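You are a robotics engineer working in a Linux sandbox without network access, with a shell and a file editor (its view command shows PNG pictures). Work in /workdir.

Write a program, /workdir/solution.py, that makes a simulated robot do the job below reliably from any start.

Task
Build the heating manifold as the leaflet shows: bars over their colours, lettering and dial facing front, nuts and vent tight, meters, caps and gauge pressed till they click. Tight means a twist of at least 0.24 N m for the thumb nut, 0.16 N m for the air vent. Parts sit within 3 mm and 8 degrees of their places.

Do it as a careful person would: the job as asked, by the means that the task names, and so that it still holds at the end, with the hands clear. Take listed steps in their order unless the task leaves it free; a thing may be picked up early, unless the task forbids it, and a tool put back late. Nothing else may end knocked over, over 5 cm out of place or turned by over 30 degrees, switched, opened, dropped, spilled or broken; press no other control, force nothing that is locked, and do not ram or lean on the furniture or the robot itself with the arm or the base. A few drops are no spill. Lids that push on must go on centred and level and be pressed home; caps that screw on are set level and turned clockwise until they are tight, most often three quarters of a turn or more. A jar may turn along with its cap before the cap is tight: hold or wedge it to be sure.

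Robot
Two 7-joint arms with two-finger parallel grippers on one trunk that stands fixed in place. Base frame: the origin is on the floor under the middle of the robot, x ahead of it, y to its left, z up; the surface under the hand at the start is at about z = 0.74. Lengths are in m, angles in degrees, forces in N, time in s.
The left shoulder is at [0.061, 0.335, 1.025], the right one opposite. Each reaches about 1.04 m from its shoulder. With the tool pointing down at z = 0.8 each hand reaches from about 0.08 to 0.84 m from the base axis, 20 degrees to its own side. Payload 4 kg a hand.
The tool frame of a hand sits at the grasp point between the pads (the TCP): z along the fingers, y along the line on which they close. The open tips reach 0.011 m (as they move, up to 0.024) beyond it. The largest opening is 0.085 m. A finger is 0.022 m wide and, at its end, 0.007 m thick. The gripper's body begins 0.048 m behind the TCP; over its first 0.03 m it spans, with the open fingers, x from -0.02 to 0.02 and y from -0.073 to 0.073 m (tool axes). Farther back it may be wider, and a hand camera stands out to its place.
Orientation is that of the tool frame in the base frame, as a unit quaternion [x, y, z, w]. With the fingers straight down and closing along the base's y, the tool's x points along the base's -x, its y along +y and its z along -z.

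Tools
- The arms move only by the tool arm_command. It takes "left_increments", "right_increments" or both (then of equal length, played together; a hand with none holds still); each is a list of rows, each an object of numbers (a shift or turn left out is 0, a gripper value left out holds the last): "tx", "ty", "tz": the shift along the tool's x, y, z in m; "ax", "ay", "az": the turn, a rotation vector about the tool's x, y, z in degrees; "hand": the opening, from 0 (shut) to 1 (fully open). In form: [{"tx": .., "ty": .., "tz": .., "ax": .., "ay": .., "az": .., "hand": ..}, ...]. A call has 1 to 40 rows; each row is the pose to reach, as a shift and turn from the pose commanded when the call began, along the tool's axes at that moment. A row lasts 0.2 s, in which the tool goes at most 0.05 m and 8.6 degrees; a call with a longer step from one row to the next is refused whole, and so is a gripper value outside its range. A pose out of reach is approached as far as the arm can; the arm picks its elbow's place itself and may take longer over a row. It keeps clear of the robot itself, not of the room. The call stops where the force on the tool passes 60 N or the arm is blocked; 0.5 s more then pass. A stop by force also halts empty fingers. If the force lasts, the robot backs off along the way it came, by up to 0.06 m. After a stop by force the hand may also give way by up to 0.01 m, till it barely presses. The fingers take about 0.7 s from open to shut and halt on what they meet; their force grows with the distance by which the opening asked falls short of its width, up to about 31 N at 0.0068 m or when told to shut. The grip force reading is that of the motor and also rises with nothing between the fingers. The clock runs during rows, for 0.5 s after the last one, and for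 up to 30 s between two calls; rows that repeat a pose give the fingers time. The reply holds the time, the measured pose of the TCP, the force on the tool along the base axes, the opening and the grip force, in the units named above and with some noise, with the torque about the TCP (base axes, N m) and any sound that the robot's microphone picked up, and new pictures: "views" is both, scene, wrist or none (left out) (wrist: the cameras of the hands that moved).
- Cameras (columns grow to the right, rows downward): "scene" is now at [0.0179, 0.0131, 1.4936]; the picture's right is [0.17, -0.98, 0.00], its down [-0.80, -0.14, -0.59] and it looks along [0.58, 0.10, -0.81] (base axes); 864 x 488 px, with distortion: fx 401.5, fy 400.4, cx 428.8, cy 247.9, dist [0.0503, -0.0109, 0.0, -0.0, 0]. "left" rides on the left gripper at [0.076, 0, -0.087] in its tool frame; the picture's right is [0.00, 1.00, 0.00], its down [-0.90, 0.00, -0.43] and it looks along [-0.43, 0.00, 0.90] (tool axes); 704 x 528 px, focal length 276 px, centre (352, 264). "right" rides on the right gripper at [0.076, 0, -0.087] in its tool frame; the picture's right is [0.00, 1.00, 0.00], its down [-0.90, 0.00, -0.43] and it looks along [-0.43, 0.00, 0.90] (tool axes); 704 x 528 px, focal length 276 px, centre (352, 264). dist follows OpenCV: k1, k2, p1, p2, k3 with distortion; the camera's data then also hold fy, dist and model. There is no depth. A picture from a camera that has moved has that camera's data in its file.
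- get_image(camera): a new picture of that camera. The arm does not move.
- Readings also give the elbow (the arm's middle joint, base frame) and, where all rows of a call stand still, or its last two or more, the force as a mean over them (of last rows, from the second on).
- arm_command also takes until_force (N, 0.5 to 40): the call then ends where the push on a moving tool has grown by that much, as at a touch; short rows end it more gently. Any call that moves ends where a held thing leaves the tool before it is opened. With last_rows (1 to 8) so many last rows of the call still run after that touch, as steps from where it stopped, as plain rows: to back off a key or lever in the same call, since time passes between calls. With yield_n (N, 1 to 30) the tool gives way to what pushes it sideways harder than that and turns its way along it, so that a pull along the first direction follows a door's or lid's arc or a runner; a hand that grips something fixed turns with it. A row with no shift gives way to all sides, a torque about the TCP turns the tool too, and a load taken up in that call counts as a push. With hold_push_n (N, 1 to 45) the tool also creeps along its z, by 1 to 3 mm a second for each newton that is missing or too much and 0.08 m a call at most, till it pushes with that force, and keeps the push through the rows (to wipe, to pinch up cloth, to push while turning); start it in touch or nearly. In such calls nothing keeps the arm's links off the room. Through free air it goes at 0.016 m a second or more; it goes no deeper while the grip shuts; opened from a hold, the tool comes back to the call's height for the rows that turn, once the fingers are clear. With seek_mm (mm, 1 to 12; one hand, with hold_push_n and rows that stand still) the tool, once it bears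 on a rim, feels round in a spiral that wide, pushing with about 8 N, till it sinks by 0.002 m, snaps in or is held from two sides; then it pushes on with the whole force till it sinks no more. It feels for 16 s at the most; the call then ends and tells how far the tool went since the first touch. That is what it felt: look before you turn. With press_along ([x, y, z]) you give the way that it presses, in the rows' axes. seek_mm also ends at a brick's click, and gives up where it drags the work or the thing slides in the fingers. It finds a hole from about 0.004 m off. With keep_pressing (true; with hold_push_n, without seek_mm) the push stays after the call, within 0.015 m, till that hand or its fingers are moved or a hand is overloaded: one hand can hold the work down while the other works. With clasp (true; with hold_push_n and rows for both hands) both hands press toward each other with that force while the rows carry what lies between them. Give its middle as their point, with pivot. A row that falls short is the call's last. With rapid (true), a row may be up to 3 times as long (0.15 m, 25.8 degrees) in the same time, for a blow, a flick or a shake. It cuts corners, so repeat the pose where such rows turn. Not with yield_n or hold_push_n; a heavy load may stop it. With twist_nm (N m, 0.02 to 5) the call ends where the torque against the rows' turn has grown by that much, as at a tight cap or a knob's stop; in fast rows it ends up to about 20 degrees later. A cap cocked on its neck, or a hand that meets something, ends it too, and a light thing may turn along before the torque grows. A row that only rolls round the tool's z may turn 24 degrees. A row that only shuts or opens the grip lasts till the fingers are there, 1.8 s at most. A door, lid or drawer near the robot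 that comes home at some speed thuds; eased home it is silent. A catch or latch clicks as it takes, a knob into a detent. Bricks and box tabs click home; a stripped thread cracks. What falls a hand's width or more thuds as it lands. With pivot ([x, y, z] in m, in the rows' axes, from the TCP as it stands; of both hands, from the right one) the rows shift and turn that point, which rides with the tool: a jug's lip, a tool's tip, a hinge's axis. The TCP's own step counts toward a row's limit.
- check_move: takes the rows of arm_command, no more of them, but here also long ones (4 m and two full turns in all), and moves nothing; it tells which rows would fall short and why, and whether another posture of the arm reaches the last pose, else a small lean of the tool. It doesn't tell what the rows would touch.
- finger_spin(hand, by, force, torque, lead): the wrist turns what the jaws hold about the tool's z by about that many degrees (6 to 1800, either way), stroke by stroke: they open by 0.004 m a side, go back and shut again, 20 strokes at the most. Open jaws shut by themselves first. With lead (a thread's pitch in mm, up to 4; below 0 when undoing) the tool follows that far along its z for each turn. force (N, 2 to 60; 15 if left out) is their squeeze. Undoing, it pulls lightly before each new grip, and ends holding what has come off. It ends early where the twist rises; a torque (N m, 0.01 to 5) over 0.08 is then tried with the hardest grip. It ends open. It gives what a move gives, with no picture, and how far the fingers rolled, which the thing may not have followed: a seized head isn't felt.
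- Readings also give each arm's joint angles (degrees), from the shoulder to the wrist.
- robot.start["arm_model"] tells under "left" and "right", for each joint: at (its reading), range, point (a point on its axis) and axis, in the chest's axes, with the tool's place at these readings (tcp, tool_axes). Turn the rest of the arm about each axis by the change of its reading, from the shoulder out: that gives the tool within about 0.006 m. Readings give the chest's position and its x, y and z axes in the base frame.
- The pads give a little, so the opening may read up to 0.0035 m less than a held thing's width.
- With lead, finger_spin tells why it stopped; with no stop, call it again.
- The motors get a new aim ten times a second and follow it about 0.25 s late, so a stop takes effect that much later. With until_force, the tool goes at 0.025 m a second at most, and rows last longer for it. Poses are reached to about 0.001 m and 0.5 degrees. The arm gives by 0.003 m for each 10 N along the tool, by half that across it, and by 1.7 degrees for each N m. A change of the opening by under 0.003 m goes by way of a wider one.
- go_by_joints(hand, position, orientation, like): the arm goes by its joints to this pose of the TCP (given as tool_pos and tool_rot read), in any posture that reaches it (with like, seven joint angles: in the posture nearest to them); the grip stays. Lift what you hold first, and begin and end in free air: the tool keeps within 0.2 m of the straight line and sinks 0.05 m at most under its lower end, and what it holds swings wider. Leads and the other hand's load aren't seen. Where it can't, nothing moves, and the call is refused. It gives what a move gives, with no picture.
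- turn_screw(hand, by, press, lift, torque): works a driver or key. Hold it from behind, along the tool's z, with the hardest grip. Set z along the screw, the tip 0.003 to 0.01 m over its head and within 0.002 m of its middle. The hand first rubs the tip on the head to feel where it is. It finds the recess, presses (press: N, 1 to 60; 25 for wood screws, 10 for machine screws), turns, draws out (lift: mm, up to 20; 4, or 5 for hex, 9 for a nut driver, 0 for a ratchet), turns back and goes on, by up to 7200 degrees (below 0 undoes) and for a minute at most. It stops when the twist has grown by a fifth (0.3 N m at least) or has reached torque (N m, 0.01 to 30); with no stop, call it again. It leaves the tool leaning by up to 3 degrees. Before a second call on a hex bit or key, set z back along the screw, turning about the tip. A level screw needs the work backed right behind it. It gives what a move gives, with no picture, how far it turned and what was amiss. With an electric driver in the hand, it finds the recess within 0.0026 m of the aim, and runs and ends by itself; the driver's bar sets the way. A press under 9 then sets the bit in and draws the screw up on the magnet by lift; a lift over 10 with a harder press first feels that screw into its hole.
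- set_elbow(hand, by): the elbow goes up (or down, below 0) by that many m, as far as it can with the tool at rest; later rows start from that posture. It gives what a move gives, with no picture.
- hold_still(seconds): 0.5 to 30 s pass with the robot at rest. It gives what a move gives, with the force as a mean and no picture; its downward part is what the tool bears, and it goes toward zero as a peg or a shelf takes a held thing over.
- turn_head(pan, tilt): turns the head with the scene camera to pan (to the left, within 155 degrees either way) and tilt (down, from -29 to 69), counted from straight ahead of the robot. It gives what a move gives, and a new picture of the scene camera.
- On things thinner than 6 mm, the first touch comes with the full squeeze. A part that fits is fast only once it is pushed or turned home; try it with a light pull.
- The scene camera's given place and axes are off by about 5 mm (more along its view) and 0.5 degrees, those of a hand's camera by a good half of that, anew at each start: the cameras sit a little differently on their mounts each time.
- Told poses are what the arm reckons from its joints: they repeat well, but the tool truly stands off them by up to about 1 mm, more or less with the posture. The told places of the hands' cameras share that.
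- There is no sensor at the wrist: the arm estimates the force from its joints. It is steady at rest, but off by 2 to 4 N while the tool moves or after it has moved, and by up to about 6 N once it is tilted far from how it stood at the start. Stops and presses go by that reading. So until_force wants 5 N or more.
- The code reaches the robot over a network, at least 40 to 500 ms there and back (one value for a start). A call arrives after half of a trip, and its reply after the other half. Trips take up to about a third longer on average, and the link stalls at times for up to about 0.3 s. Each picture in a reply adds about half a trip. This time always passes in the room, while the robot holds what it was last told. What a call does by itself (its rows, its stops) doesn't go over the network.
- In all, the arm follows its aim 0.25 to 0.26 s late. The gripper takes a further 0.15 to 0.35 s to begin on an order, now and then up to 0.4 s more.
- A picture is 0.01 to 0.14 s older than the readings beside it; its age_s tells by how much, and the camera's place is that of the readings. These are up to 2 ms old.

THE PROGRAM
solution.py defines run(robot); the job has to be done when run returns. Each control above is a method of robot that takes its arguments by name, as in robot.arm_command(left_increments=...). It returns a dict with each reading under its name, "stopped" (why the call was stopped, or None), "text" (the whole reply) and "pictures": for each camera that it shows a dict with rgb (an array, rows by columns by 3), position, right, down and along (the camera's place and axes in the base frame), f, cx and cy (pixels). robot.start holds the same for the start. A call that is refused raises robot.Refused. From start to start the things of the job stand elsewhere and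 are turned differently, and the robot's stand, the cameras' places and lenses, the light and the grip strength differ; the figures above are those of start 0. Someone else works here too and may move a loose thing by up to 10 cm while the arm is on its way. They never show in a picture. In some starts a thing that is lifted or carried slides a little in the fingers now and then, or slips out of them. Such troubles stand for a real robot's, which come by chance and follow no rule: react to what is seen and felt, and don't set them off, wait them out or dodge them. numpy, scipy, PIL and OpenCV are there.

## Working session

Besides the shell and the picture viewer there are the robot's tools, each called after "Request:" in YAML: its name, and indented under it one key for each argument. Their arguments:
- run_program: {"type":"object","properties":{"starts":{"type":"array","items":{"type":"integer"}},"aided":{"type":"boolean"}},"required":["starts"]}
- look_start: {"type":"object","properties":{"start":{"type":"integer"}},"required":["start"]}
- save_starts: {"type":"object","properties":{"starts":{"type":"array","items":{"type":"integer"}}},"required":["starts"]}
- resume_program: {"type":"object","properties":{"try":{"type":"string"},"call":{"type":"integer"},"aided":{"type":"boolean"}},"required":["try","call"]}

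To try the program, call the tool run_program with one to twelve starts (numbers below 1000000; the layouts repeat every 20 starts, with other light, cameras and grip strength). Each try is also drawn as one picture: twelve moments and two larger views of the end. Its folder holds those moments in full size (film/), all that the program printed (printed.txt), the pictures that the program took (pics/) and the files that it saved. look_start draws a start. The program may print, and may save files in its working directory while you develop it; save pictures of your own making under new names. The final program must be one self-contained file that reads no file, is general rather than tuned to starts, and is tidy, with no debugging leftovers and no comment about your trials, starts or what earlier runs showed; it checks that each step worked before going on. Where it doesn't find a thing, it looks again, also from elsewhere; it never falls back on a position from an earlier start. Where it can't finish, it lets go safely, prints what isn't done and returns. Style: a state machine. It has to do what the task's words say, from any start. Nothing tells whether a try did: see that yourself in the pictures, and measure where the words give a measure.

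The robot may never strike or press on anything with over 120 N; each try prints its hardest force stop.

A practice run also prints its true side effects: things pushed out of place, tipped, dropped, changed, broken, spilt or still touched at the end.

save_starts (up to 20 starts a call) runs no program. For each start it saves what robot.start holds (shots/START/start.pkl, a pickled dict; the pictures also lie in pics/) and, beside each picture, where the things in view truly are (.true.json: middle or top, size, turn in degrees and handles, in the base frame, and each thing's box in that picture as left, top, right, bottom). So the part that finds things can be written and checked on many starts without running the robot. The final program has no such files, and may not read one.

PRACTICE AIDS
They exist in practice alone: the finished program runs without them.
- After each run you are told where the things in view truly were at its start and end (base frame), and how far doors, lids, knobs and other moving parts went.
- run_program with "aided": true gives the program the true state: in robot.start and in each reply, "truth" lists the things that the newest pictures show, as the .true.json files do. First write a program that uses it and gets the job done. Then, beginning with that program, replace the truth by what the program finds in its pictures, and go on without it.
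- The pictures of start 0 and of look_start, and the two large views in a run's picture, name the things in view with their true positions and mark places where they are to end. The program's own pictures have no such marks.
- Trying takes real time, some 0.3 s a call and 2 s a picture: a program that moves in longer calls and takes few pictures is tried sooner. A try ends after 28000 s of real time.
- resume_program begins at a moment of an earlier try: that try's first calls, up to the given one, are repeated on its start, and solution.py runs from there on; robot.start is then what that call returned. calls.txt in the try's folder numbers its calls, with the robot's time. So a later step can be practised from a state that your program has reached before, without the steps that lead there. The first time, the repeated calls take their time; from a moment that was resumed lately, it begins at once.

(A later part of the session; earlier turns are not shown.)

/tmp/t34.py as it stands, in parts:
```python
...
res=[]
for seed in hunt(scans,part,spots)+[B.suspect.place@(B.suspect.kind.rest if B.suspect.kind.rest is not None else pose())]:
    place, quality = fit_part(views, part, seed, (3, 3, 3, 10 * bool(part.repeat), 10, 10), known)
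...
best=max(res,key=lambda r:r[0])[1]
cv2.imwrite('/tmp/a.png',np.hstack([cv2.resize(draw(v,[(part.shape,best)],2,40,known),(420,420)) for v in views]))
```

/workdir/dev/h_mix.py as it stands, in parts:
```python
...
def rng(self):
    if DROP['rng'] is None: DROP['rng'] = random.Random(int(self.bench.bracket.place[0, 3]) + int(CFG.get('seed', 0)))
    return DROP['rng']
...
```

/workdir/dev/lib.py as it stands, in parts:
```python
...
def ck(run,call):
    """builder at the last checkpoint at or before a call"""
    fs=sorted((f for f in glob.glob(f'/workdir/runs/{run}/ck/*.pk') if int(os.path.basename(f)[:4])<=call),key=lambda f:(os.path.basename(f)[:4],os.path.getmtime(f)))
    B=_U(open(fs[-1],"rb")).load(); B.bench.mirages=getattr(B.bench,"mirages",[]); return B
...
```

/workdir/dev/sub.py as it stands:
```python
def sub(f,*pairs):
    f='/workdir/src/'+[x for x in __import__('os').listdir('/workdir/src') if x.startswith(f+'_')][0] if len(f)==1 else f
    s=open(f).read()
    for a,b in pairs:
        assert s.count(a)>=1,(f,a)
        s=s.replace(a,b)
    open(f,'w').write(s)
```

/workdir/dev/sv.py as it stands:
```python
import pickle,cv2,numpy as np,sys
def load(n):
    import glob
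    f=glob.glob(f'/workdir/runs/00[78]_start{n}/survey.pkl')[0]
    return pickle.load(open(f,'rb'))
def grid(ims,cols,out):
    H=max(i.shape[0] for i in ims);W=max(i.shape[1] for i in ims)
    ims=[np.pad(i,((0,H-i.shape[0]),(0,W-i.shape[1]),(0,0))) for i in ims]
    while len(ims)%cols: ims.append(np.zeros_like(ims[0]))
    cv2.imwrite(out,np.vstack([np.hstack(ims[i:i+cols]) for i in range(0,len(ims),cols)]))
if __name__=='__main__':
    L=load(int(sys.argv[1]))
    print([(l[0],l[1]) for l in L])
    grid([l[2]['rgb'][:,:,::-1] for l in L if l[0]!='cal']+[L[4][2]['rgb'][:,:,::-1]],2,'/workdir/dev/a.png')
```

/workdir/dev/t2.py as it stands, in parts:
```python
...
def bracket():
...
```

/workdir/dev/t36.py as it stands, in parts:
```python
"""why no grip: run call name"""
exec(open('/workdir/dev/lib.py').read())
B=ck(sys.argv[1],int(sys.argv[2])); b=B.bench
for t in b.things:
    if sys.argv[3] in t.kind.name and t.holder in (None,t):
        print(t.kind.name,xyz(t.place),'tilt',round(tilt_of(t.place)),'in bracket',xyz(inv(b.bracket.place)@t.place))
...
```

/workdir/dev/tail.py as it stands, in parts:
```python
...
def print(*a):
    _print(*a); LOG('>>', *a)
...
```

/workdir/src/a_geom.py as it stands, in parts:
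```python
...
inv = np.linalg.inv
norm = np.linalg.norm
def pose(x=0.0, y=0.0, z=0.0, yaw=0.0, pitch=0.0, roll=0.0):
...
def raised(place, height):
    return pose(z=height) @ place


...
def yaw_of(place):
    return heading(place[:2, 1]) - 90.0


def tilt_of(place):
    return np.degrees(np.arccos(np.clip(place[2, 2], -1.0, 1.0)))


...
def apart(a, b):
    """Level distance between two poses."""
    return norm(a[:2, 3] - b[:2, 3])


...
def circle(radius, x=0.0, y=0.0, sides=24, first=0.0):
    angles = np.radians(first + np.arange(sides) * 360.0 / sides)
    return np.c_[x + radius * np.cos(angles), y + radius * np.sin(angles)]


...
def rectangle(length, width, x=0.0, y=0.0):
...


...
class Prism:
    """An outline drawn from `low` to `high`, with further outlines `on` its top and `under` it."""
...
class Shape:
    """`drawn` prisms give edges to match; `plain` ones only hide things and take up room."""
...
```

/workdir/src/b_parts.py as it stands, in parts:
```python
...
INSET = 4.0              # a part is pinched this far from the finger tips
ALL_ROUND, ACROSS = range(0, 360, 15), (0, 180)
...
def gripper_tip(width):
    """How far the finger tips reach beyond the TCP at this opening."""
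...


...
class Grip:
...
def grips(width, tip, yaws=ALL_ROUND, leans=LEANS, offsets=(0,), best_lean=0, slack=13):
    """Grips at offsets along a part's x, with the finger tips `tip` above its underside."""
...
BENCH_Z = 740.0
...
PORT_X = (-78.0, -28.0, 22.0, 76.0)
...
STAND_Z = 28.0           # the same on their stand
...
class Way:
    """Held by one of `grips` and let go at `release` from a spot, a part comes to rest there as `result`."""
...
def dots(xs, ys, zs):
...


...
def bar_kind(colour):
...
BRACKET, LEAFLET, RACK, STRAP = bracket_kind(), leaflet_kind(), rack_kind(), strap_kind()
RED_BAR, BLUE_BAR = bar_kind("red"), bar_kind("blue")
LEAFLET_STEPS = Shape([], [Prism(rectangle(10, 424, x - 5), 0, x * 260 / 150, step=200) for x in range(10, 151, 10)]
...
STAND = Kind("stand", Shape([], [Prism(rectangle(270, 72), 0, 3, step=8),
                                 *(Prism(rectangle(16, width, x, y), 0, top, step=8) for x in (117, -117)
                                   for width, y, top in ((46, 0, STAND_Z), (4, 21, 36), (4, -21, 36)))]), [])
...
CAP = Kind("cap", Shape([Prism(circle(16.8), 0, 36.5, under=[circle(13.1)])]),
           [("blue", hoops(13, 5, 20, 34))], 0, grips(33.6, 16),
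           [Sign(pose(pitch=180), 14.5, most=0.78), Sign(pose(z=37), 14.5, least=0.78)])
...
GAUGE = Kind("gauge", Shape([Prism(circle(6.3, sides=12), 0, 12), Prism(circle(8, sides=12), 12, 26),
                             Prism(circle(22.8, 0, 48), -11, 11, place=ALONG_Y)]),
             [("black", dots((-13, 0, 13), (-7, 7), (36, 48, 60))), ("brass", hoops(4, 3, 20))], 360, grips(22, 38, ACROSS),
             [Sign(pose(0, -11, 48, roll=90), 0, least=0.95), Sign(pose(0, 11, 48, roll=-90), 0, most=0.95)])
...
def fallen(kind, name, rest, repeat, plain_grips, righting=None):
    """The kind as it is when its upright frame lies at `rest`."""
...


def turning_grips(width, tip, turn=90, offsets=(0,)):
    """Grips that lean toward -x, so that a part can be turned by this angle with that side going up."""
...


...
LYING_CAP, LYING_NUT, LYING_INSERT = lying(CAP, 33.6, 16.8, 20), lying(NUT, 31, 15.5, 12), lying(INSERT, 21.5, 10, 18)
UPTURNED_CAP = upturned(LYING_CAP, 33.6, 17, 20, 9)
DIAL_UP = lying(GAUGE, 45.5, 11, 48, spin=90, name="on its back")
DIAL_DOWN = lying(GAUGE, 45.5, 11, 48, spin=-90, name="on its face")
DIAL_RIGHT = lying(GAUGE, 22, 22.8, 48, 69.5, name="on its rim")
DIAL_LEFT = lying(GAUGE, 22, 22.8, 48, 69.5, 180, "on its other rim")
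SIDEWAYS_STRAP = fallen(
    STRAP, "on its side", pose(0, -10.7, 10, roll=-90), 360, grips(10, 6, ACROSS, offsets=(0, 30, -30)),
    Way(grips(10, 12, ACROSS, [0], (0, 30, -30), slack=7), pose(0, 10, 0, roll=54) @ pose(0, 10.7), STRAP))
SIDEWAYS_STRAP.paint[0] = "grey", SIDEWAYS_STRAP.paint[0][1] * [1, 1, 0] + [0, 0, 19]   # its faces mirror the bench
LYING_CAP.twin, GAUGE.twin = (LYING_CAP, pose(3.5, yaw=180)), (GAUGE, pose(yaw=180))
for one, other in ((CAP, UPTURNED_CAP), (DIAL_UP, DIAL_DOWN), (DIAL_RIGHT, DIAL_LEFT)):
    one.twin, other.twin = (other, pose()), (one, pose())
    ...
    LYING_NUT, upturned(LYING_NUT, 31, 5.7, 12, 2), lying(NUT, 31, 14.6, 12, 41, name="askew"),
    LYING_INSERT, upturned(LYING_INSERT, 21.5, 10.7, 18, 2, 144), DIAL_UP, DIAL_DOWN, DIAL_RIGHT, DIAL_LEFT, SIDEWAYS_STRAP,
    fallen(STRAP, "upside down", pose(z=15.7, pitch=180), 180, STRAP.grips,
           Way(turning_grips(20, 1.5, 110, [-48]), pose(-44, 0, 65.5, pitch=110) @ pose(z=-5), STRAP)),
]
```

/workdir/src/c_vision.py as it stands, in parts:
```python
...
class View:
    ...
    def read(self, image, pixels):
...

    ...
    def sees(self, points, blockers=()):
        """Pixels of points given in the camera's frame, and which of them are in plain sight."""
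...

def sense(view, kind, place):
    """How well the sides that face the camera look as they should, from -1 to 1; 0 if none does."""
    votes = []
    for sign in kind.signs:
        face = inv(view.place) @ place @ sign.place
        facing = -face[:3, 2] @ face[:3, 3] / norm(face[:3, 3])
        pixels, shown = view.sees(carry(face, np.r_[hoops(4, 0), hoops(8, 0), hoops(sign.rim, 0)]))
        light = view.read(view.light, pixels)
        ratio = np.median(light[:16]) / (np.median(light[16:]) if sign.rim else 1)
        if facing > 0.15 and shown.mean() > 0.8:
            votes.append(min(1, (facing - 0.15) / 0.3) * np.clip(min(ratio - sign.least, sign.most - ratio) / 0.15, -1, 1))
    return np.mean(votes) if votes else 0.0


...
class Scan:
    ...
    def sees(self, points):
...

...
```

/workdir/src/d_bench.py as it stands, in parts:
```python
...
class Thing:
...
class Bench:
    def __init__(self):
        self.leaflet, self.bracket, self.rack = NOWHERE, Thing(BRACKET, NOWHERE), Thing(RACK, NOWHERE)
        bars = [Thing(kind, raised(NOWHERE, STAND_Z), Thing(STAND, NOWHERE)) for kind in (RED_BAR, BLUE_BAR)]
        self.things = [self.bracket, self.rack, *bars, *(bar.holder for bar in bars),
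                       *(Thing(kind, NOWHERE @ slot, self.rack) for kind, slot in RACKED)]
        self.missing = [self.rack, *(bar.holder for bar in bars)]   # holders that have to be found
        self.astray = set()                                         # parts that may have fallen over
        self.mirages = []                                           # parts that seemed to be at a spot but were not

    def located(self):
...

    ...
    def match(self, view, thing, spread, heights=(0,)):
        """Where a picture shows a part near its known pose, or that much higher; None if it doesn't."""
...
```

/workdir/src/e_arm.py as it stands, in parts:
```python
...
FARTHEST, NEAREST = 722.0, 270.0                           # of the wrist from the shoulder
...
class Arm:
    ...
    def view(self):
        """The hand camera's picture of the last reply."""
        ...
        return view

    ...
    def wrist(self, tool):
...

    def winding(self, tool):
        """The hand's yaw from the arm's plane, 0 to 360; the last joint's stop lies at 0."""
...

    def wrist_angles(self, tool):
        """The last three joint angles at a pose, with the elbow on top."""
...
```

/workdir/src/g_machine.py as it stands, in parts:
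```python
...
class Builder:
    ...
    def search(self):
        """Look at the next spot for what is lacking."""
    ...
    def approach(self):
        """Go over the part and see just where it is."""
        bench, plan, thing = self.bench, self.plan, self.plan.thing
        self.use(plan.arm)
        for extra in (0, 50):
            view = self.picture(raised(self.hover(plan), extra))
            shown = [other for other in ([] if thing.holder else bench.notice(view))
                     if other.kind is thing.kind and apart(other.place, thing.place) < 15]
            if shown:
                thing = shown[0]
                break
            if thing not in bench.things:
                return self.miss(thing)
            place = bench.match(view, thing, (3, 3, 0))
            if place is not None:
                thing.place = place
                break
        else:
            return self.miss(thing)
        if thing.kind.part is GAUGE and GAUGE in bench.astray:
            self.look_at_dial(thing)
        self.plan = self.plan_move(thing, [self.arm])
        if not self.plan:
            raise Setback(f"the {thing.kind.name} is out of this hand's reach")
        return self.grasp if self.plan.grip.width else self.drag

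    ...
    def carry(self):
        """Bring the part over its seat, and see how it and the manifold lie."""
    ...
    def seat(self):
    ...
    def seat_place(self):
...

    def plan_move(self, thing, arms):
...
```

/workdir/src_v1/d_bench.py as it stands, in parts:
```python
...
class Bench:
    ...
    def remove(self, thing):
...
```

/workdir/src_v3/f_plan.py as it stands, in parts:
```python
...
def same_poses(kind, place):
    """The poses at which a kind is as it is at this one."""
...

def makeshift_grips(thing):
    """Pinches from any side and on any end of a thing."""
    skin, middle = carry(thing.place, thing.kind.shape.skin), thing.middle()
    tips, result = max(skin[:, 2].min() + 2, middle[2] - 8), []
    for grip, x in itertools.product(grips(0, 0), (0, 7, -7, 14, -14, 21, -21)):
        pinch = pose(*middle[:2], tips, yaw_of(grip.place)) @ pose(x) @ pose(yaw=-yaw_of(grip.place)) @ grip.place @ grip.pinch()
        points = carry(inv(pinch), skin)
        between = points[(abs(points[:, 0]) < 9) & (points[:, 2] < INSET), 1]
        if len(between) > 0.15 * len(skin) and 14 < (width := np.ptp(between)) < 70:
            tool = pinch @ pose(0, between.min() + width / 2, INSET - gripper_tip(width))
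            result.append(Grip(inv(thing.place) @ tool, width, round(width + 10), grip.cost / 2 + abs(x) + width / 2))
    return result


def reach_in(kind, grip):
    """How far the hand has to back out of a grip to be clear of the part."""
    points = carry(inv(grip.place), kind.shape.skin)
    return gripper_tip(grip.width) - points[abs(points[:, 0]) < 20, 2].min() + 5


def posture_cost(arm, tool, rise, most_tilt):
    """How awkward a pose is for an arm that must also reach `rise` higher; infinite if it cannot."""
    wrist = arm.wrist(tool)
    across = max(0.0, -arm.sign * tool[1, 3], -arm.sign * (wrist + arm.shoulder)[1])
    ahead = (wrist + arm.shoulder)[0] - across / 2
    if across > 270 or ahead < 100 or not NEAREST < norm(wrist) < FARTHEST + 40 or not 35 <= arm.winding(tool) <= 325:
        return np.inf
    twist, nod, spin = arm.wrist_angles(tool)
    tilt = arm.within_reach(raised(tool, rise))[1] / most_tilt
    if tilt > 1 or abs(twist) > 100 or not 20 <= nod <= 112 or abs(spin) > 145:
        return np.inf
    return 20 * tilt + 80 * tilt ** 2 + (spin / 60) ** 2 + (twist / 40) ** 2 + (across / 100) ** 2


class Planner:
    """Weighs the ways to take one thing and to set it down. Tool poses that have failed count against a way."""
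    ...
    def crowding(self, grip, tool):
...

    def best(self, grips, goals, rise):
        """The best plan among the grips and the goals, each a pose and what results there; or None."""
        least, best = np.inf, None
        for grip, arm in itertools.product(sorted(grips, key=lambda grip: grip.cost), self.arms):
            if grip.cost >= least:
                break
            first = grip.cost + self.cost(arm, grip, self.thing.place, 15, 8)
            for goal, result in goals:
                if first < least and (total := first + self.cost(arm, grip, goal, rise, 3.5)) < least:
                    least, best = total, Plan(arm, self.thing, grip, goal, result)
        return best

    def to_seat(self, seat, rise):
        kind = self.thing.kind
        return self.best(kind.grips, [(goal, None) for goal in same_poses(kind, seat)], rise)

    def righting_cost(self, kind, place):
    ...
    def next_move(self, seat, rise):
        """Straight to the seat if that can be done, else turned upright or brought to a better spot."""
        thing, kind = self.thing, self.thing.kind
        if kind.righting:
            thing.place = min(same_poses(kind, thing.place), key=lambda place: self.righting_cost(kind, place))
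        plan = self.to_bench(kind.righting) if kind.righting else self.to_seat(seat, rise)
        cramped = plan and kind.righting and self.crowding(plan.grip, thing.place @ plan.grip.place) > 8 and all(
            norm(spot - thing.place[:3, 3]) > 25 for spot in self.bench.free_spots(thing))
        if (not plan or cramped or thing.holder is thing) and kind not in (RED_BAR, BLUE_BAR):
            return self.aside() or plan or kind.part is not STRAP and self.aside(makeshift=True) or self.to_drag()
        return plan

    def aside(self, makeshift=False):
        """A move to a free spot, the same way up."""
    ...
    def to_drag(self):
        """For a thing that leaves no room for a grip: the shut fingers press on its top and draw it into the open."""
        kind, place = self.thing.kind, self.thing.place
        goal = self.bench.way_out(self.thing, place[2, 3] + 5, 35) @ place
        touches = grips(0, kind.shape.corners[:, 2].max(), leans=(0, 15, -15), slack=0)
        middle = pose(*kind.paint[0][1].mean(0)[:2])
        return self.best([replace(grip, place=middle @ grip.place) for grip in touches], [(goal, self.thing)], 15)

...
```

```bash
cd /workdir; cat > /tmp/e5.py <<'EOF'
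import sys; sys.path.insert(0,'/workdir/dev')
from sub import sub
sub('c',('''def sense(view, kind, place):
    """How well the sides that face the camera look as they should, from -1 to 1; 0 if none does."""
    votes = []
''','''def feet_up(view, place):
    """Whether the upper side of a strap shows the dark steps of its feet, from -1 to 1; 0 if no end is in sight."""
    votes = []
    for end in inv(view.place) @ place @ [pose(), pose(yaw=180)]:
        pixels, shown = view.sees(carry(end, dots(np.arange(50, 67, 0.5), (-5, 0, 5), [14])))
        light = view.read(view.light, pixels).reshape(-1, 3).mean(1)
        beside = np.minimum(np.maximum.accumulate(light), np.maximum.accumulate(light[::-1])[::-1])
        if shown.all() and inv(end)[0, 3] < 50:
            votes.append(np.clip((0.72 - (light / beside).min()) / 0.15, -1, 1))
    return max(votes, default=0.0)


def sense(view, kind, place):
    """How well the sides that face the camera look as they should, from -1 to 1; 0 if none does."""
    if kind in (STRAP, UPTURNED_STRAP):
        return feet_up(view, place) * (-1 if kind is STRAP else 1)
    votes = []
'''))
sub('b',('''LYING_CAP.twin, GAUGE.twin''','''UPTURNED_STRAP = fallen(STRAP, "upside down", pose(z=15.7, pitch=180), 180, STRAP.grips,
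                        Way(turning_grips(20, 1.5, 110, [-48]), pose(-44, 0, 65.5, pitch=110) @ pose(z=-5), STRAP))
LYING_CAP.twin, GAUGE.twin'''),
('''((CAP, UPTURNED_CAP), (DIAL_UP''','''((CAP, UPTURNED_CAP), (STRAP, UPTURNED_STRAP), (DIAL_UP'''),
('''DIAL_UP, DIAL_DOWN, DIAL_RIGHT, DIAL_LEFT, SIDEWAYS_STRAP,
    fallen(STRAP, "upside down", pose(z=15.7, pitch=180), 180, STRAP.grips,
           Way(turning_grips(20, 1.5, 110, [-48]), pose(-44, 0, 65.5, pitch=110) @ pose(z=-5), STRAP)),
''','''DIAL_UP, DIAL_DOWN, DIAL_RIGHT, DIAL_LEFT,
    SIDEWAYS_STRAP, UPTURNED_STRAP,
'''))
sub('g',('''if other.kind is thing.kind and apart(other.place, thing.place) < 15]''','''if other.kind.part is thing.kind.part and norm(other.middle() - thing.middle()) < 15]'''))
s=open('/workdir/src/f_plan.py').read()
a=s.index('def makeshift_grips'); b=s.index('def reach_in')
s=s[:a]+'''def makeshift_grips(thing):
    """Pinches from any side and on any end of a thing, wherever it is not much wider just beside the pads."""
    skin, middle, result = carry(thing.place, thing.kind.shape.skin), thing.middle(), []
    start = pose(*middle[:2], max(skin[:, 2].min() + 2, middle[2] - 8), yaw_of(thing.place))
    for grip, x, z, roll in itertools.product(grips(0, 0, leans=(0, 12, -12, 27, -27)), (0, 8, -8, 16, -16, 24, -24),
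                                              (0, 5), (0, 12, -12)):
        pinch = start @ pose(z=z, yaw=yaw_of(grip.place)) @ pose(x, yaw=-yaw_of(grip.place)) @ grip.place @ grip.pinch()
        pinch = pinch @ pose(roll=roll)
        points = carry(inv(pinch), skin)
        between, near = (points[(abs(points[:, 0]) < 9 + more) & (points[:, 2] < INSET + more), 1] for more in (-1, 3))
        if len(between) > 3 and max(9, np.ptp(near) - 7) < (width := np.ptp(between)) < 70:
            tool = pinch @ pose(0, between.min() + width / 2, INSET - gripper_tip(width))
            cost = grip.cost / 2 + abs(x) + z + abs(roll) + width / 2 + 2 * (np.ptp(near) - width)
            result.append(Grip(inv(thing.place) @ tool, width, round(width + 10), cost))
    return result


'''+s[b:]
open('/workdir/src/f_plan.py','w').write(s)
sub('f',('''NEAREST < norm(wrist) < FARTHEST + 40 or not 35''','''NEAREST < norm(wrist) < FARTHEST + 6 * most_tilt or not 35'''),
('''    if across > 270 or ahead < 100 or not NEAREST < norm(wrist) < FARTHEST + 6 * most_tilt or not 35 <= arm.winding(tool) <= 325:
        return np.inf
''','''    if across > 270 or ahead < 100 or not NEAREST < norm(wrist) < FARTHEST + 6 * most_tilt:
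        return np.inf
'''),
('''    if tilt > 1 or abs(twist) > 100 or not 20 <= nod <= 112 or abs(spin) > 145:''','''    if tilt > 1 or abs(twist) > 100 or not 20 <= nod <= 112 or abs(spin) > 145 or not 35 <= arm.winding(tool) <= 325:'''),
('''    def best(self, grips, goals, rise):''','''    def best(self, grips, goals, rise, most_tilt=8):'''),
('''self.cost(arm, grip, self.thing.place, 15, 8)
            for goal''','''self.cost(arm, grip, self.thing.place, 15, most_tilt)
            for goal'''),
('''        kind = self.thing.kind
        return self.best(kind.grips, [(goal, None) for goal in same_poses(kind, seat)], rise)
''','''        """A move to the seat. A bar that lies aslant need not be met squarely: the fingers square it."""
        kind = self.thing.kind
        goals = [(goal, None) for goal in same_poses(kind, seat)]
        if kind in BARS and self.thing.holder is self.thing:
            return self.best([replace(grip, opening=55) for grip in kind.grips], goals, rise, 8 + tilt_of(self.thing.place))
        return self.best(kind.grips, goals, rise)
'''),
('''and kind not in (RED_BAR, BLUE_BAR):
            return self.aside() or plan or kind.part is not STRAP and self.aside(makeshift=True) or self.to_drag()''',
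'''and kind not in BARS:
            return self.aside() or plan or self.aside(makeshift=True) or self.to_drag()'''),
('''        touches = grips(0, kind.shape.corners[:, 2].max(), leans=(0, 15, -15), slack=0)
''','''        touches = grips(0, kind.shape.corners[:, 2].max(), leans=(0, 15, -15), slack=0) if apart(goal, place) > 5 else []
'''))
sub('b',('RED_BAR, BLUE_BAR = bar_kind("red"), bar_kind("blue")','RED_BAR, BLUE_BAR = BARS = bar_kind("red"), bar_kind("blue")'))
sub('d',('for kind in (RED_BAR, BLUE_BAR)]','for kind in BARS]'))
EOF
python /tmp/e5.py; sed -i 's/if sys.argv\[3\] in t.kind.name and t.holder in (None,t):/if sys.argv[3] in t.kind.name and t.holder is t:/' dev/t36.py; time python dev/t36.py 026_start215 40 "red bar" | grep -v "^  ";time  python dev/t36.py 026_start116 84 strap| grep -v "^  "; time python dev/t36.py 026_start303 387 collar; cat dev/t29.py; cat dev/t10.py | head -30
```

```text
red bar [747.16 442.95 773.04 -78.53] tilt 19 in bracket [-389.22  198.61   33.04   10.27]
own 14 reachable 0
make 1608 reachable 1037
PLAN ('left', 32, 55, array([757.1 , 444.87, 802.61, 101.47]), array([511.77,  48.71, 782.  , -88.8 ]), None, False)
strap [607.2  110.17 806.29  42.27] tilt 1 in bracket [-117.74  -37.21   65.79  131.27]
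own 70 reachable 70
make 2272 reachable 2097
PLAN ('left', 31, 41, array([ 624.75,  123.91,  838.11, -167.73]), array([350., 120., 740.,   0.]), 'strap', True)
collar [ 464.84  145.04  750.61 -143.17] tilt 1 in bracket [-56.81   2.15  11.37  22.  ]
own 168 reachable 160
    (1, -4.4, 4.0, 6, 34, 47, [463.0, 148.0, 783.0, -68.0], 11)
    (1, -4.4, 2.0, 6, 34, 47, [463.0, 148.0, 783.0, 112.0], 11)
    (1, -5.6, 2.0, 0, 34, 47, [464.0, 145.0, 782.0, -98.0], 1)
    (1, -5.6, 1.0, 0, 34, 47, [464.0, 145.0, 782.0, 82.0], 1)
make 3904 reachable 3510
    (1, 2.4, 3.0, 37, 36, 46, [461.0, 144.0, 782.0, -68.0], 12)
    (1, 2.4, 0.0, 37, 36, 46, [461.0, 144.0, 782.0, 112.0], 12)
    (1, 1.0, 3.0, 46, 35, 45, [459.0, 151.0, 782.0, -68.0], 12)
    (1, 1.0, 0.0, 46, 35, 45, [459.0, 151.0, 782.0, 112.0], 12)
PLAN ('left', 35, 45, array([458.74, 151.32, 782.28, 111.83]), array([ 430.,  -40.,  740., -150.]), 'collar', True)
"""plans for hunted things"""
exec(open('/workdir/dev/lib.py').read())
D=pickle.load(open('/workdir/dev/ds2.pk','rb'))
try: C=pickle.load(open('/tmp/t29.pk','rb'))
except Exception: C={}
for i in map(int,sys.argv[1].split(',')):
    run,n,calls,name,tr=D[i]
    f=glob.glob(f'/workdir/runs/{run}/ck/{n:04d}_search.pk')[0]; B=_U(open(f,'rb')).load(); b=B.bench; part=KINDS[name]; b.mirages=[]; b.missing=[]
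    if i not in C:
        s,t=b.find_perched([pview(run,c,B)[0] for c in calls],part,B.spots[0][0],130); C[i]=(t.kind.name,t.place)
    t=Thing(KINDS[C[i][0]],C[i][1].copy()); t.holder=t; b.things.append(t); B.failed=[]
    B.job=next(j for j in B.jobs if j.kind is part and not j.done)
    t0=time.time(); p=B.plan_move(t,B.arms)
    rel=(inv(b.bracket.place)@pose(*t.middle()))[:3,3].round()
    print(i,run[9:],t.kind.name,rel,'tilt%.0f'%tilt_of(t.place),'%.0fs'%(time.time()-t0),p and (p.arm.side,'drag' if not p.grip.width else 'grip w%.0f cost%.0f'%(p.grip.width,p.grip.cost),p.arm.coordinates(t.place@p.grip.place).round(),'gap%.1f'%b.gaps(gripper_shape(p.grip.opening),t.place@p.grip.place,t).min(),p.goal[:3,3].round()),flush=True)
pickle.dump(C,open('/tmp/t29.pk','wb'))
exec(open('/workdir/dev/lib.py').read())
import collections
R=[r for r in records() if r['state']=='approach' and r['thing'][0] in('STRAP','NUT','INSERT','CAP','COLLAR')]
bad=0;E=collections.defaultdict(list);t0=time.time()
for r in R:
    v=rview(r); b=rbench(r); pl=r['thing'][1]; kind=globals()[r['thing'][0]]
    if len(sys.argv)>1: b.astray=set(SCATTERED)|{METER,VENT}
    n=len(b.loose()); old=[(t.kind,t.place) for t in b.loose()]
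    F=b.notice(v); f=[t for t in F if t.kind is kind and apart(t.place,pl)<15]
    odd=[(t.kind.name,xyz(t.place)[:2]) for t in F if not any(k is t.kind and apart(p,t.place)<15 for k,p in old)]
    if not f or odd or len(b.loose())!=n: print(r['run'],r['call'],kind.name,len(f),odd,len(b.loose())-n)
    if f: E[kind.name].append(apart(f[0].place,r['after']))
print({k:(len(e),np.round(np.sort(e)[-3:],1)) for k,e in E.items()},(time.time()-t0)/len(R))
real	0m4.573s
user	0m4.847s
sys	0m0.039s

real	0m18.632s
user	0m36.142s
sys	0m0.056s

real	1m21.233s
user	2m32.877s
sys	0m0.075s
```

```bash
cd /workdir; sed -i 's/                                              (0, 5), (0, 12, -12)):/                                              (0, 7), (0, 12, -12)):/' src/f_plan.py; export OMP_NUM_THREADS=1 OPENBLAS_NUM_THREADS=1; python -c "
import pickle;print(sorted(pickle.load(open('/tmp/t29.pk','rb'))))"; ids=$(python -c "
import pickle;print(','.join(map(str,sorted(pickle.load(open('/tmp/t29.pk','rb'))))))"); (timeout 500 python dev/t29.py $ids > /tmp/o0 2>&1 & timeout 500 python dev/t10.py > /tmp/o1 2>&1; wait); cat /tmp/o0 /tmp/o1 | cut -c1-200
```

```text
[8, 9, 14, 19, 20, 22, 24, 25, 26, 30, 38, 39, 42, 45, 46, 47, 52, 55, 70, 74, 78]
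8 301 collar [ 268. -266.   29.] tilt1 0s ('right', 'grip w34 cost0', array([ 727., -294.,  787.,  163.,   -1.,    1.]), 'gap8.1', array([350., -10., 740.]))
9 301 gauge on its face [ 209. -198.   32.] tilt5 3s ('right', 'grip w46 cost0', array([ 691., -202.,  784.,  149.,    3.,    4.]), 'gap4.4', array([430., -90., 740.]))
14 302 air vent [  14. -200.   37.] tilt22 1s ('right', 'grip w31 cost0', array([ 663., -245.,  797.,  217.,    9.,   21.]), 'gap29.4', array([350.,  10., 740.]))
19 302 meter [ 112. -165.   50.] tilt1 0s ('right', 'grip w16 cost0', array([ 741., -180.,  807.,  194.,   -1.,   -1.]), 'gap25.6', array([350.,  10., 740.]))
20 302 collar [-47. -78.  24.] tilt5 1s ('right', 'grip w34 cost6', array([ 561., -171.,  784.,  112.,   13.,    4.]), 'gap6.0', array([ 350., -170.,  740.]))
22 303 gauge on its face [-127.  607.   29.] tilt7 2s ('right', 'grip w71 cost6', array([ 686., -421.,  774.,  265.,    7.,   -3.]), 'gap2.7', array([430., -70., 740.]))
24 304 insert [-34. -21.  21.] tilt21 10s ('right', 'grip w22 cost33', array([499., -70., 786., 179., -12.,  -0.]), 'gap5.2', array([350.,   0., 740.]))
25 304 insert [-269. -222.   32.] tilt3 0s ('right', 'grip w20 cost0', array([ 706., -311.,  795.,  216.,    1.,   -3.]), 'gap5.4', array([350., -90., 740.]))
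26 304 cap [-29.   9.  32.] tilt1 1s ('right', 'grip w34 cost6', array([485., -63., 793., 178.,  10.,  -1.]), 'gap7.2', array([350.,   0., 740.]))
30 304 collar [-109.  -36.  101.] tilt29 1s ('right', 'grip w34 cost6', array([ 526., -153.,  860.,  216.,  -13.,  -18.]), 'gap7.7', array([350., -80., 740.]))
38 305 meter on its side [66. 21. 23.] tilt1 33s ('right', 'grip w30 cost63', array([579.,  -2., 783., 174., -12.,  12.]), 'gap2.4', array([360.,  80., 740.]))
39 305 collar [116. -39.  85.] tilt1 1s ('left', 'grip w34 cost6', array([535., -74., 845., 135.,  -9.,   0.]), 'gap7.0', array([360., -80., 740.]))
42 305 gauge on its other rim [352. 120.  41.] tilt2 3s ('right', 'grip w22 cost0', array([ 702., -301.,  792.,  112.,    1.,   -2.]), 'gap10.3', array([360., -80., 740.]))
45 307 insert [-78. -42.  88.] tilt31 0s ('left', 'grip w20 cost6', array([434., 195., 851., 134.,  20.,   7.]), 'gap4.7', array([ 350., -110.,  740.]))
46 307 insert [-57.  67.  28.] tilt1 9s ('left', 'grip w14 cost37', array([546., 147., 786., 158.,  12.,   0.]), 'gap7.3', array([ 350., -110.,  740.]))
47 307 meter on its side [199. 416.  33.] tilt26 3s ('right', 'grip w16 cost54', array([ 812., -168.,  792.,  183.,   -5.,    8.]), 'gap5.8', array([640., 110., 740.]))
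52 307 meter on its side [ 67. 189.  34.] tilt6 2s ('right', 'grip w60 cost6', array([619.,   7., 782., 159.,  -5.,  -3.]), 'gap6.3', array([ 430., -230.,  740.]))
55 307 meter [310. 375.  48.] tilt1 0s ('right', 'grip w16 cost0', array([ 749., -270.,  805.,  187.,   -1.,    1.]), 'gap23.0', array([ 450., -130.,  740.]))
70 313 air vent on its side [302.  79.  34.] tilt1 1s ('right', 'grip w31 cost0', array([ 701., -284.,  785.,  272.,   -0.,    1.]), 'gap6.1', array([360., -80., 740.]))
74 313 meter [225. 111.  46.] tilt1 0s ('right', 'grip w16 cost0', array([ 731., -212.,  802.,  189.,   -1.,    0.]), 'gap21.2', array([350.,   0., 740.]))
78 313 gauge on its face [344.  58.  32.] tilt35 2s ('right', 'grip w71 cost24', array([ 684., -336.,  778.,  170.,   16.,  -23.]), 'gap5.1', array([360.,  80., 740.]))
{'strap': (17, array([ 1.2,  1.2, 19.6])), 'thumb nut': (14, array([0.6, 0.7, 0.7])), 'insert': (15, array([0.5, 1.6, 1.9])), 'cap': (7, array([0.1, 0.1, 0.6])), 'collar': (3, array([0.1, 0.2, 0.2]))}
```

```bash
cd /workdir; python - <<'EOF'
import glob,re,numpy as np
seen=set()
for f in sorted(glob.glob('/workdir/runs/0[12]*/log.txt')):
    L=open(f).read().split('\n'); st=None; prev=None; pick=None
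    for i,l in enumerate(L):
        m=re.match(r'\[(\d+)\] (\w+) (.*)',l)
        if m: st=m.groups()
        m=re.match(r'\s+#(\d+) t(\d+) .*? n(\d+) .*?-> (\[.*?\])',l)
        if m:
            pos=np.array(eval(m[4]))
            if st and st[1]=='grasp' and 'until_force' in l: pick=pos; tp=int(m[2])
            if 'left the tool' in l:
                r=re.search(r'@ (\d+)',l)
                print(f.split('/')[3].replace('start',''),st[1],st[2],'row',r and r[1],'of',m[3],'moved',(pos-pick).round().astype(int).tolist(),'dt',int(m[2])-tp)
EOF
```

```text
012_11 carry strap 2 row 2 of 17 moved [0, 0, 30] dt 4
012_5 carry cap 1 row 8 of 14 moved [27, 78, 128] dt 5
012_6 carry cap 3 row 14 of 17 moved [83, 291, 136] dt 6
013_11 carry cap 2 row 12 of 13 moved [18, 268, 112] dt 6
013_11 set_down cap 2 row 22 of 26 moved [18, 208, 64] dt 8
014_112 grasp thumb nut 2 row 4 of 4 moved [3, -2, 30] dt 4
014_112 grasp thumb nut 2 row 4 of 4 moved [2, -1, 27] dt 3
014_112 grasp thumb nut 2 row 4 of 4 moved [1, 1, 26] dt 4
018_11 carry strap 2 row 1 of 14 moved [0, -1, 22] dt 4
018_119 carry strap 2 row 2 of 10 moved [1, -2, 24] dt 4
018_9 tighten thumb nut 1 row 5 of 5 moved [38, -428, 66] dt 171
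019_9 tighten thumb nut 2 row 4 of 20 moved [168, -284, 87] dt 103
023_200 carry cap 1 row 9 of 12 moved [48, 158, 110] dt 6
023_202 carry thumb nut 2 row 9 of 12 moved [84, -210, 83] dt 5
023_207 carry insert 3 row 9 of 22 moved [-120, 58, 85] dt 6
023_207 set_down insert 3 row 10 of 10 moved [-120, 90, 26] dt 6
023_207 carry gauge row 11 of 19 moved [-158, 155, 52] dt 6
023_215 carry strap 1 row 7 of 11 moved [49, 40, 99] dt 5
023_215 carry strap 2 row 8 of 18 moved [12, -223, 60] dt 5
023_219 carry air vent row 8 of 14 moved [-32, 171, 56] dt 7
023_219 set_down air vent row 10 of 20 moved [5, -2, 28] dt 9
024_301 carry blue bar row 3 of 13 moved [0, -1, 28] dt 5
024_301 set_down cap 2 row 17 of 18 moved [-13, 200, 22] dt 7
024_301 carry collar 2 row 8 of 14 moved [-8, 196, 26] dt 6
024_305 carry insert 3 row 8 of 9 moved [184, 92, 98] dt 5
024_308 seat meter 2 row 5 of 5 moved [-288, 267, 87] dt 18
024_309 carry blue bar row 16 of 27 moved [-66, -112, 32] dt 7
024_313 set_down insert 1 row 8 of 22 moved [-78, 49, 99] dt 5
026_116 carry red bar row 3 of 19 moved [2, -2, 47] dt 4
026_116 carry air vent row 6 of 10 moved [-13, 128, 22] dt 4
026_119 recover red bar row 2 of 2 moved [-258, -376, 92] dt 11
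026_215 set_down red bar row 12 of 14 moved [-163, -312, 23] dt 6
026_305 carry thumb nut 2 row 1 of 17 moved [1, -1, 22] dt 4
```

```bash
cd /workdir; sed -i 's/\[B.suspect.place@(B.suspect.kind.rest if B.suspect.kind.rest is not None else pose())\]/[B.suspect.upright_frame()]/; s/(420,420))/(700,int(700*draw(v,[(part.shape,best)],2,40,known).shape[0]\/draw(v,[(part.shape,best)],2,40,known).shape[1])))/; s/np.hstack(\[cv2.resize/np.vstack([cv2.resize/; s/for v in views\]))$/for v in views[:2]]))/' /tmp/t34.py; python /tmp/t34.py 026_start309 55; grep "T blue manifold" runs/026_start309/log.txt | tail -3
```

```text
blue bar blue bar [643.14 364.76 772.52] 81.49237615753063
q0.55 c0.80 [0.79 0.94 0.95] gap -4.2 stand blue bar [642. 365. 770.] 83
q0.48 c0.90 [0.73 0.89 0.84] gap -3.2 stand blue bar [637. 366. 772.] 91
q0.41 c0.85 [0.79 1.   0.9 ] gap -3.9 stand blue bar [646. 368. 774.] 90
q0.48 c0.78 [0.79 1.   0.9 ] gap -4.4 stand blue bar [645. 364. 774.] 90
q0.55 c0.80 [0.79 0.94 0.95] gap -3.8 stand blue bar [643. 365. 771.] 83
        T blue manifold bar [674, 395, 780, -90, 0]
        T blue manifold bar [674, 395, 802, -90, 0]
        T blue manifold bar [643, 364, 773, -106, 89]
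```

View /tmp/a.png

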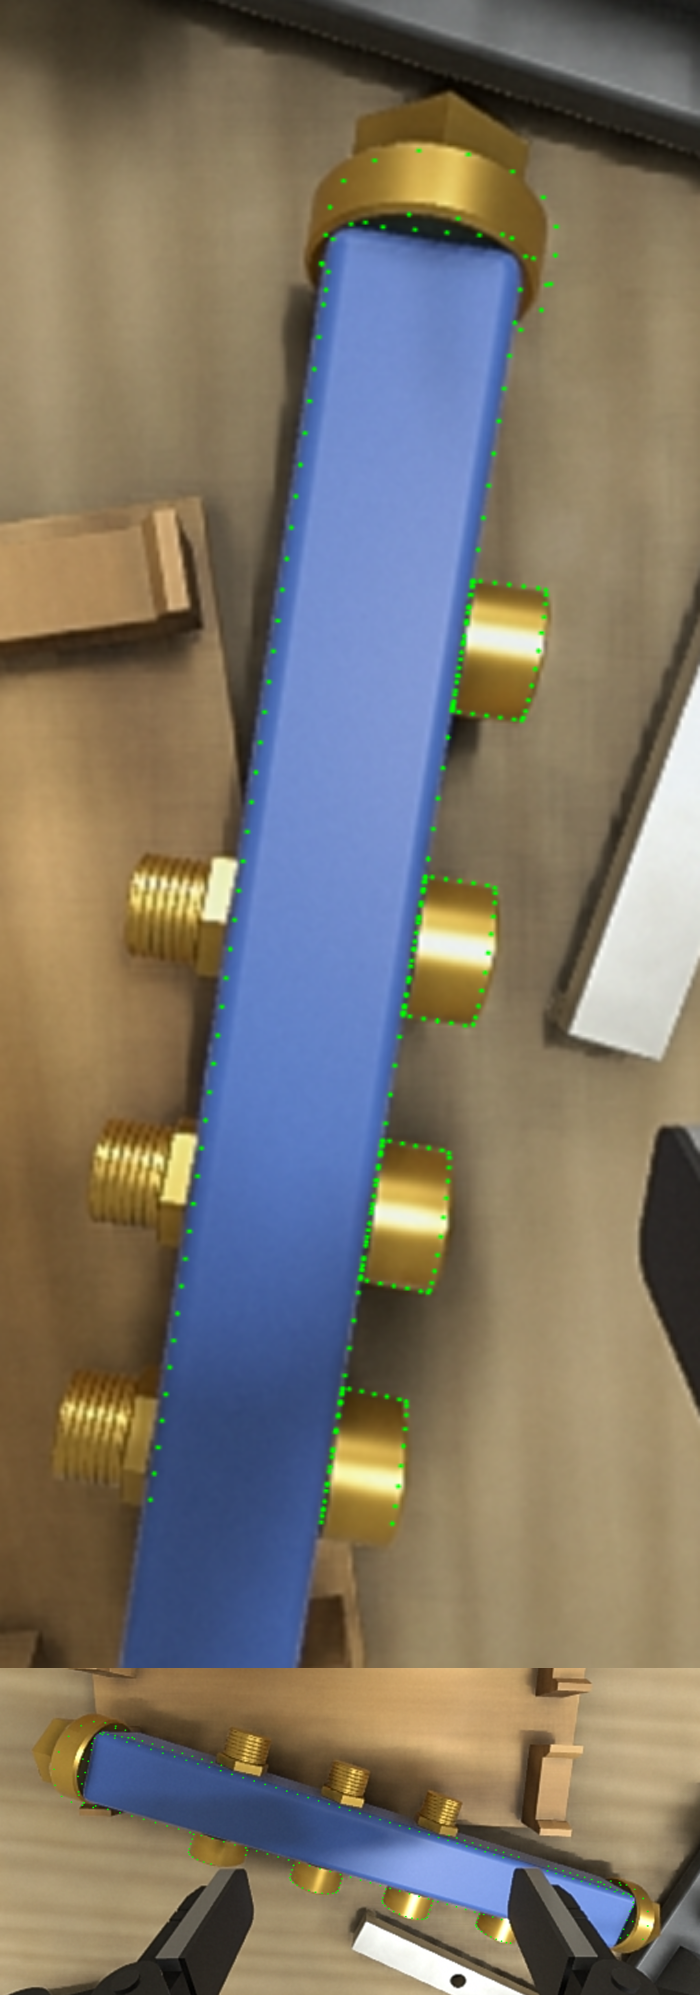

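```bash
cd /workdir; cat > /tmp/e6.py <<'EOF'
import sys; sys.path.insert(0,'/workdir/dev')
from sub import sub
sub('b',('''    shape = Shape(prisms, [Prism(rectangle(312, 26), 3, 28, step=8), Prism(rectangle(116, 16, -28), -20, 0, step=8)])
''','''    prisms += [Prism(circle(8.2, x, sides=8), -20, 0) for x in PORT_X[:3]]
    shape = Shape(prisms, [Prism(rectangle(312, 26), 3, 28, step=8)])
'''))
sub('d',('''            score = quality * hits.sum() / max(seen.sum(), 0.5)
''','''            score = quality * hits.sum() / max(seen.sum(), 0.5) * (1.3 if part in BARS else 1)
'''))
sub('f',('''        """A move to the seat. A bar that lies aslant need not be met squarely: the fingers square it."""
        kind = self.thing.kind
        goals = [(goal, None) for goal in same_poses(kind, seat)]
        if kind in BARS and self.thing.holder is self.thing:
            return self.best([replace(grip, opening=55) for grip in kind.grips], goals, rise, 8 + tilt_of(self.thing.place))
        return self.best(kind.grips, goals, rise)
''','''        kind = self.thing.kind
        return self.best(kind.grips, [(goal, None) for goal in same_poses(kind, seat)], rise)

    def fetch_bar(self, seat, rise):
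        """A move for a bar that has been dropped. It need not be met squarely, since the fingers square it.

        One that is on its side is held by its top and bottom, and let go on a stand so far turned that it drops upright.
        """
        bench, kind, place = self.bench, self.thing.kind, self.thing.place
        if tilt_of(place) < 55:
            return self.best([replace(grip, opening=55) for grip in kind.grips], [(seat, None)], rise, 8 + tilt_of(place))
        side, holders = np.sign(place[2, 1]), [thing.holder for thing in bench.things]
        turned = pose(z=15.4, roll=-90 * side) @ pose(z=-15.4)
        sideways = [replace(grip, place=turned @ grip.place) for grip in grips(31, 19, ACROSS, [0], [-3], slack=20)]
        beds = [seat] + [raised(stand.place, STAND_Z) @ pose(yaw=yaw) for stand in bench.located()
                         if stand.kind is STAND and stand not in holders for yaw in ACROSS]
        tipped = pose(0, -6 * side, 21.4, roll=32 * side) @ pose(z=-15.4)
        return self.best(sideways, [(bed @ tipped, Thing(kind, bed).perched()) for bed in beds], 15, 20)
'''),
('''        if kind.righting:
            thing.place = min(''','''        if kind in BARS:
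            return self.fetch_bar(seat, rise) if thing.holder is thing else self.to_seat(seat, rise)
        if kind.righting:
            thing.place = min('''),
('''        if (not plan or cramped or thing.holder is thing) and kind not in BARS:''','''        if not plan or cramped or thing.holder is thing:'''))
sub('d',('''    def middle(self):''','''    def perched(self):
        self.holder = self
        return self

    def middle(self):'''))
sub('g',('''                thing.holder = thing
                bench.things.append(thing)
''','''                bench.things.append(thing.perched())
'''))
EOF
python /tmp/e6.py; cat > dev/t41.py <<'EOF'
"""bars on their side in each layout"""
exec(open('/workdir/dev/lib.py').read())
import random
seen=set(); rng=random.Random(0)
for d in sorted(glob.glob('/workdir/runs/02[346]*'))[::-1]:
    run=d.split('/')[-1]; lay=int(run.split('start')[1])%20; L=open(d+'/log.txt').read()
    if lay in seen or 'approach blue bar' not in L: continue
    seen.add(lay); out=[]
    for j,name in enumerate(('red bar','blue bar')):
        B=ck(run,int(re.search(r'\[(\d+)\] approach '+name,L)[1])); b=B.bench; B.job=B.jobs[j]; B.failed=[]
        old=[t for t in b.things if t.kind.name==name][0]; b.things.remove(old)
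        for side in (1,-1):
            for k in range(3):
                at=old.place[:3,3]*(1-(f:=rng.uniform(.1,.7)))+f*b.bracket.place[:3,3]+[-40,0,0]
                t=Thing(old.kind,pose(at[0],at[1],BENCH_Z+35,yaw_of(old.place)+rng.uniform(-30,30),0,90*side)@pose(z=-15.4)).perched(); b.things.append(t)
                p=B.plan_move(t,B.arms); b.things.remove(t)
                out.append('-' if not p else 'c' if apart(p.goal,B.seat_place())<30 else 's')
            out.append(' ')
    print(run,''.join(out),flush=True)
EOF
python dev/t41.py; python /tmp/t34.py 026_start309 55
```

```text
026_start309 c-- --- --- --- 
026_start306 --- --- --- --- 
026_start305 --- --- --- --- 
026_start303 ccc -cc ccc --- 
026_start217 --- --- --- --- 
026_start12 --- --- ccc --- 
026_start119 -cc ccc ccc sss 
026_start118 -c- --- cc- --- 
026_start116 --- --- --- --- 
026_start114 cc- -cc ccc --- 
024_start313 --- --- --- --- 
024_start310 --- --- --- --- 
024_start308 --c cc- --- --- 
024_start307 --- --- --- --- 
024_start304 --- --- --- --- 
024_start302 --c c-- -c- sss 
024_start301 ccc c-c ccc --- 
024_start300 --- --- --- --- 
023_start215 --- --- --- --- 
023_start211 --- --- --- --- 
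blue bar blue bar [643.14 364.76 772.52] 81.49237615753063
q0.46 c0.85 [0.79 0.89 0.95] gap -7.9 stand blue bar [643. 368. 770.] 83
q0.53 c0.82 [0.79 1.   0.95] gap -1.3 bench blue bar [644. 364. 773.] 88
q0.43 c0.90 [0.73 0.89 0.84] gap -6.8 stand blue bar [638. 369. 771.] 90
q0.49 c0.80 [0.79 0.94 0.95] gap -1.8 bench blue bar [643. 364. 772.] 84
```

```bash
cd /workdir; python - <<'EOF'
s=open('/workdir/dev/t41.py').read()
s=s.replace("p=B.plan_move(t,B.arms); b.things.remove(t)","""R=[]; _b=Planner.best
                def spy(self,gs,goals,rise,mt=8):
                    def why(a,g,pl,mt):
                        tool=pl@g.place; w=a.wrist(tool); tw,nod,sp=a.wrist_angles(tool); c=posture_cost(a,tool,15,mt)
                        return ('o' if self.crowding(g,tool)<np.inf else 'C') if c<np.inf else 'R' if not NEAREST<norm(w)<FARTHEST else 'n' if nod<20 else 'N' if nod>112 else 'T' if abs(tw)>100 else 'S' if abs(sp)>145 else 'W' if not 35<=a.winding(tool)<=325 else  'A'
                    for a in self.arms:
                        for g in gs: R.append(why(a,g,self.thing.place,mt)+':'+''.join(why(a,g,go,3.5) for go,_ in goals))
                    return _b(self,gs,goals,rise,mt)
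                Planner.best=spy; p=B.plan_move(t,B.arms); b.things.remove(t); Planner.best=_b
                if k==0 and lay in (6,5,17,16,13,0,15): print('   ',name,side,R)""")
open('/tmp/t42.py','w').write(s)
EOF
python /tmp/t42.py | grep -B4 -E "start(306|305|217|116|313|300|215)"
```

```text
    red bar 1 ['C:RRT', 'C:RRT', 'R:RRR', 'R:RRR']
    red bar -1 ['o:TTR', 'o:TTR', 'R:oRR', 'R:WRR']
    blue bar 1 ['o:RRTRT', 'o:RRTRT', 'o:RRRRR', 'o:RRRRR']
    blue bar -1 ['C:TTRTR', 'C:TTRTR', 'C:TRRRR', 'C:TRRRR']
026_start306 --- --- --- --- 
    red bar 1 ['C:RRT', 'C:RRT', 'R:RRR', 'R:RRR']
    red bar -1 ['C:TTR', 'C:TTR', 'C:TRR', 'C:TRR']
    blue bar 1 ['C:RRTRT', 'C:RRTRT', 'C:RRRRR', 'C:RRRRR']
    blue bar -1 ['o:TTRTR', 'o:TTRTR', 'o:TRRRR', 'R:TRRRR']
026_start305 --- --- --- --- 
--
    red bar 1 ['C:RRT', 'C:RRT', 'C:RRR', 'R:RRR']
    red bar -1 ['C:TTR', 'C:TTR', 'R:TRR', 'R:TRR']
    blue bar 1 ['C:RRTRT', 'C:RRTRT', 'C:RRRRR', 'R:RRRRR']
    blue bar -1 ['C:TTRTR', 'C:TTRTR', 'C:TRRRR', 'C:TRRRR']
026_start217 --- --- --- --- 
--
    red bar 1 ['o:RRT', 'o:RRT', 'o:RRR', 'o:RRR']
    red bar -1 ['o:TTR', 'o:TTR', 'o:TRR', 'R:TRR']
    blue bar 1 ['o:RRTRT', 'o:RRTRT', 'o:RRRRR', 'o:RRRRR']
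    blue bar -1 ['o:TTRTR', 'o:TTRTR', 'o:TRRRR', 'o:TRRRR']
026_start116 --- --- --- --- 
--
    red bar 1 ['C:RRT', 'C:RRT', 'C:RRR', 'C:RRR']
    red bar -1 ['C:TTR', 'C:TTR', 'C:TRR', 'C:TRR']
    blue bar 1 ['C:RRTRT', 'C:RRTRT', 'C:RRRRR', 'C:RRRRR']
    blue bar -1 ['o:TTRTR', 'o:TTRTR', 'o:TRRRR', 'o:TRRRR']
024_start313 --- --- --- --- 
--
    red bar 1 ['C:RRT', 'C:RRT', 'C:RRR', 'R:RRR']
    red bar -1 ['C:TTR', 'C:TTR', 'R:TRR', 'R:TRR']
    blue bar 1 ['o:RRTRT', 'o:RRTRT', 'R:RRRRR', 'R:RRRRR']
    blue bar -1 ['o:TTRTR', 'o:TTRTR', 'R:TRRRR', 'R:TRRRR']
024_start300 --- --- --- --- 
    red bar 1 ['o:RRT', 'o:RRT', 'R:RRR', 'R:RRR']
    red bar -1 ['o:TTR', 'o:TTR', 'R:TRR', 'R:TRR']
    blue bar 1 ['o:RRTRT', 'o:RRTRT', 'o:RRRRR', 'o:RRRRR']
    blue bar -1 ['o:TTRTR', 'o:TTRTR', 'R:TRRRR', 'R:TRRRR']
023_start215 --- --- --- --- 
```

```bash
cd /workdir; python - <<'EOF'
import pickle,numpy as np
s=pickle.load(open('shots/0/start.pkl','rb')); m=s['arm_model']['left']
print(m['range']); print(m['at']); print(np.round(m['point'],3).tolist()); print(np.round(m['axis'],2).tolist())
EOF
```

```text
[[-175.0, 175.0], [-126.0, 126.0], [-175.0, 175.0], [2.0, 145.0], [-175.0, 175.0], [-117.0, 117.0], [-175.0, 175.0]]
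[12.18, 18.72, -23.63, 76.3, 7.42, 86.44, 144.81]
[[0.06, 0.33, -0.128], [0.061, 0.335, 0.0], [0.128, 0.327, 0.199], [0.191, 0.308, 0.399], [0.357, 0.183, 0.387], [0.444, 0.122, 0.381], [0.444, 0.122, 0.213]]
[[0.0, 0.0, -1.0], [0.21, 0.98, 0.0], [0.31, -0.07, 0.95], [0.56, 0.82, -0.13], [0.82, -0.57, -0.06], [0.58, 0.82, 0.0], [0.0, -0.0, -1.0]]
```

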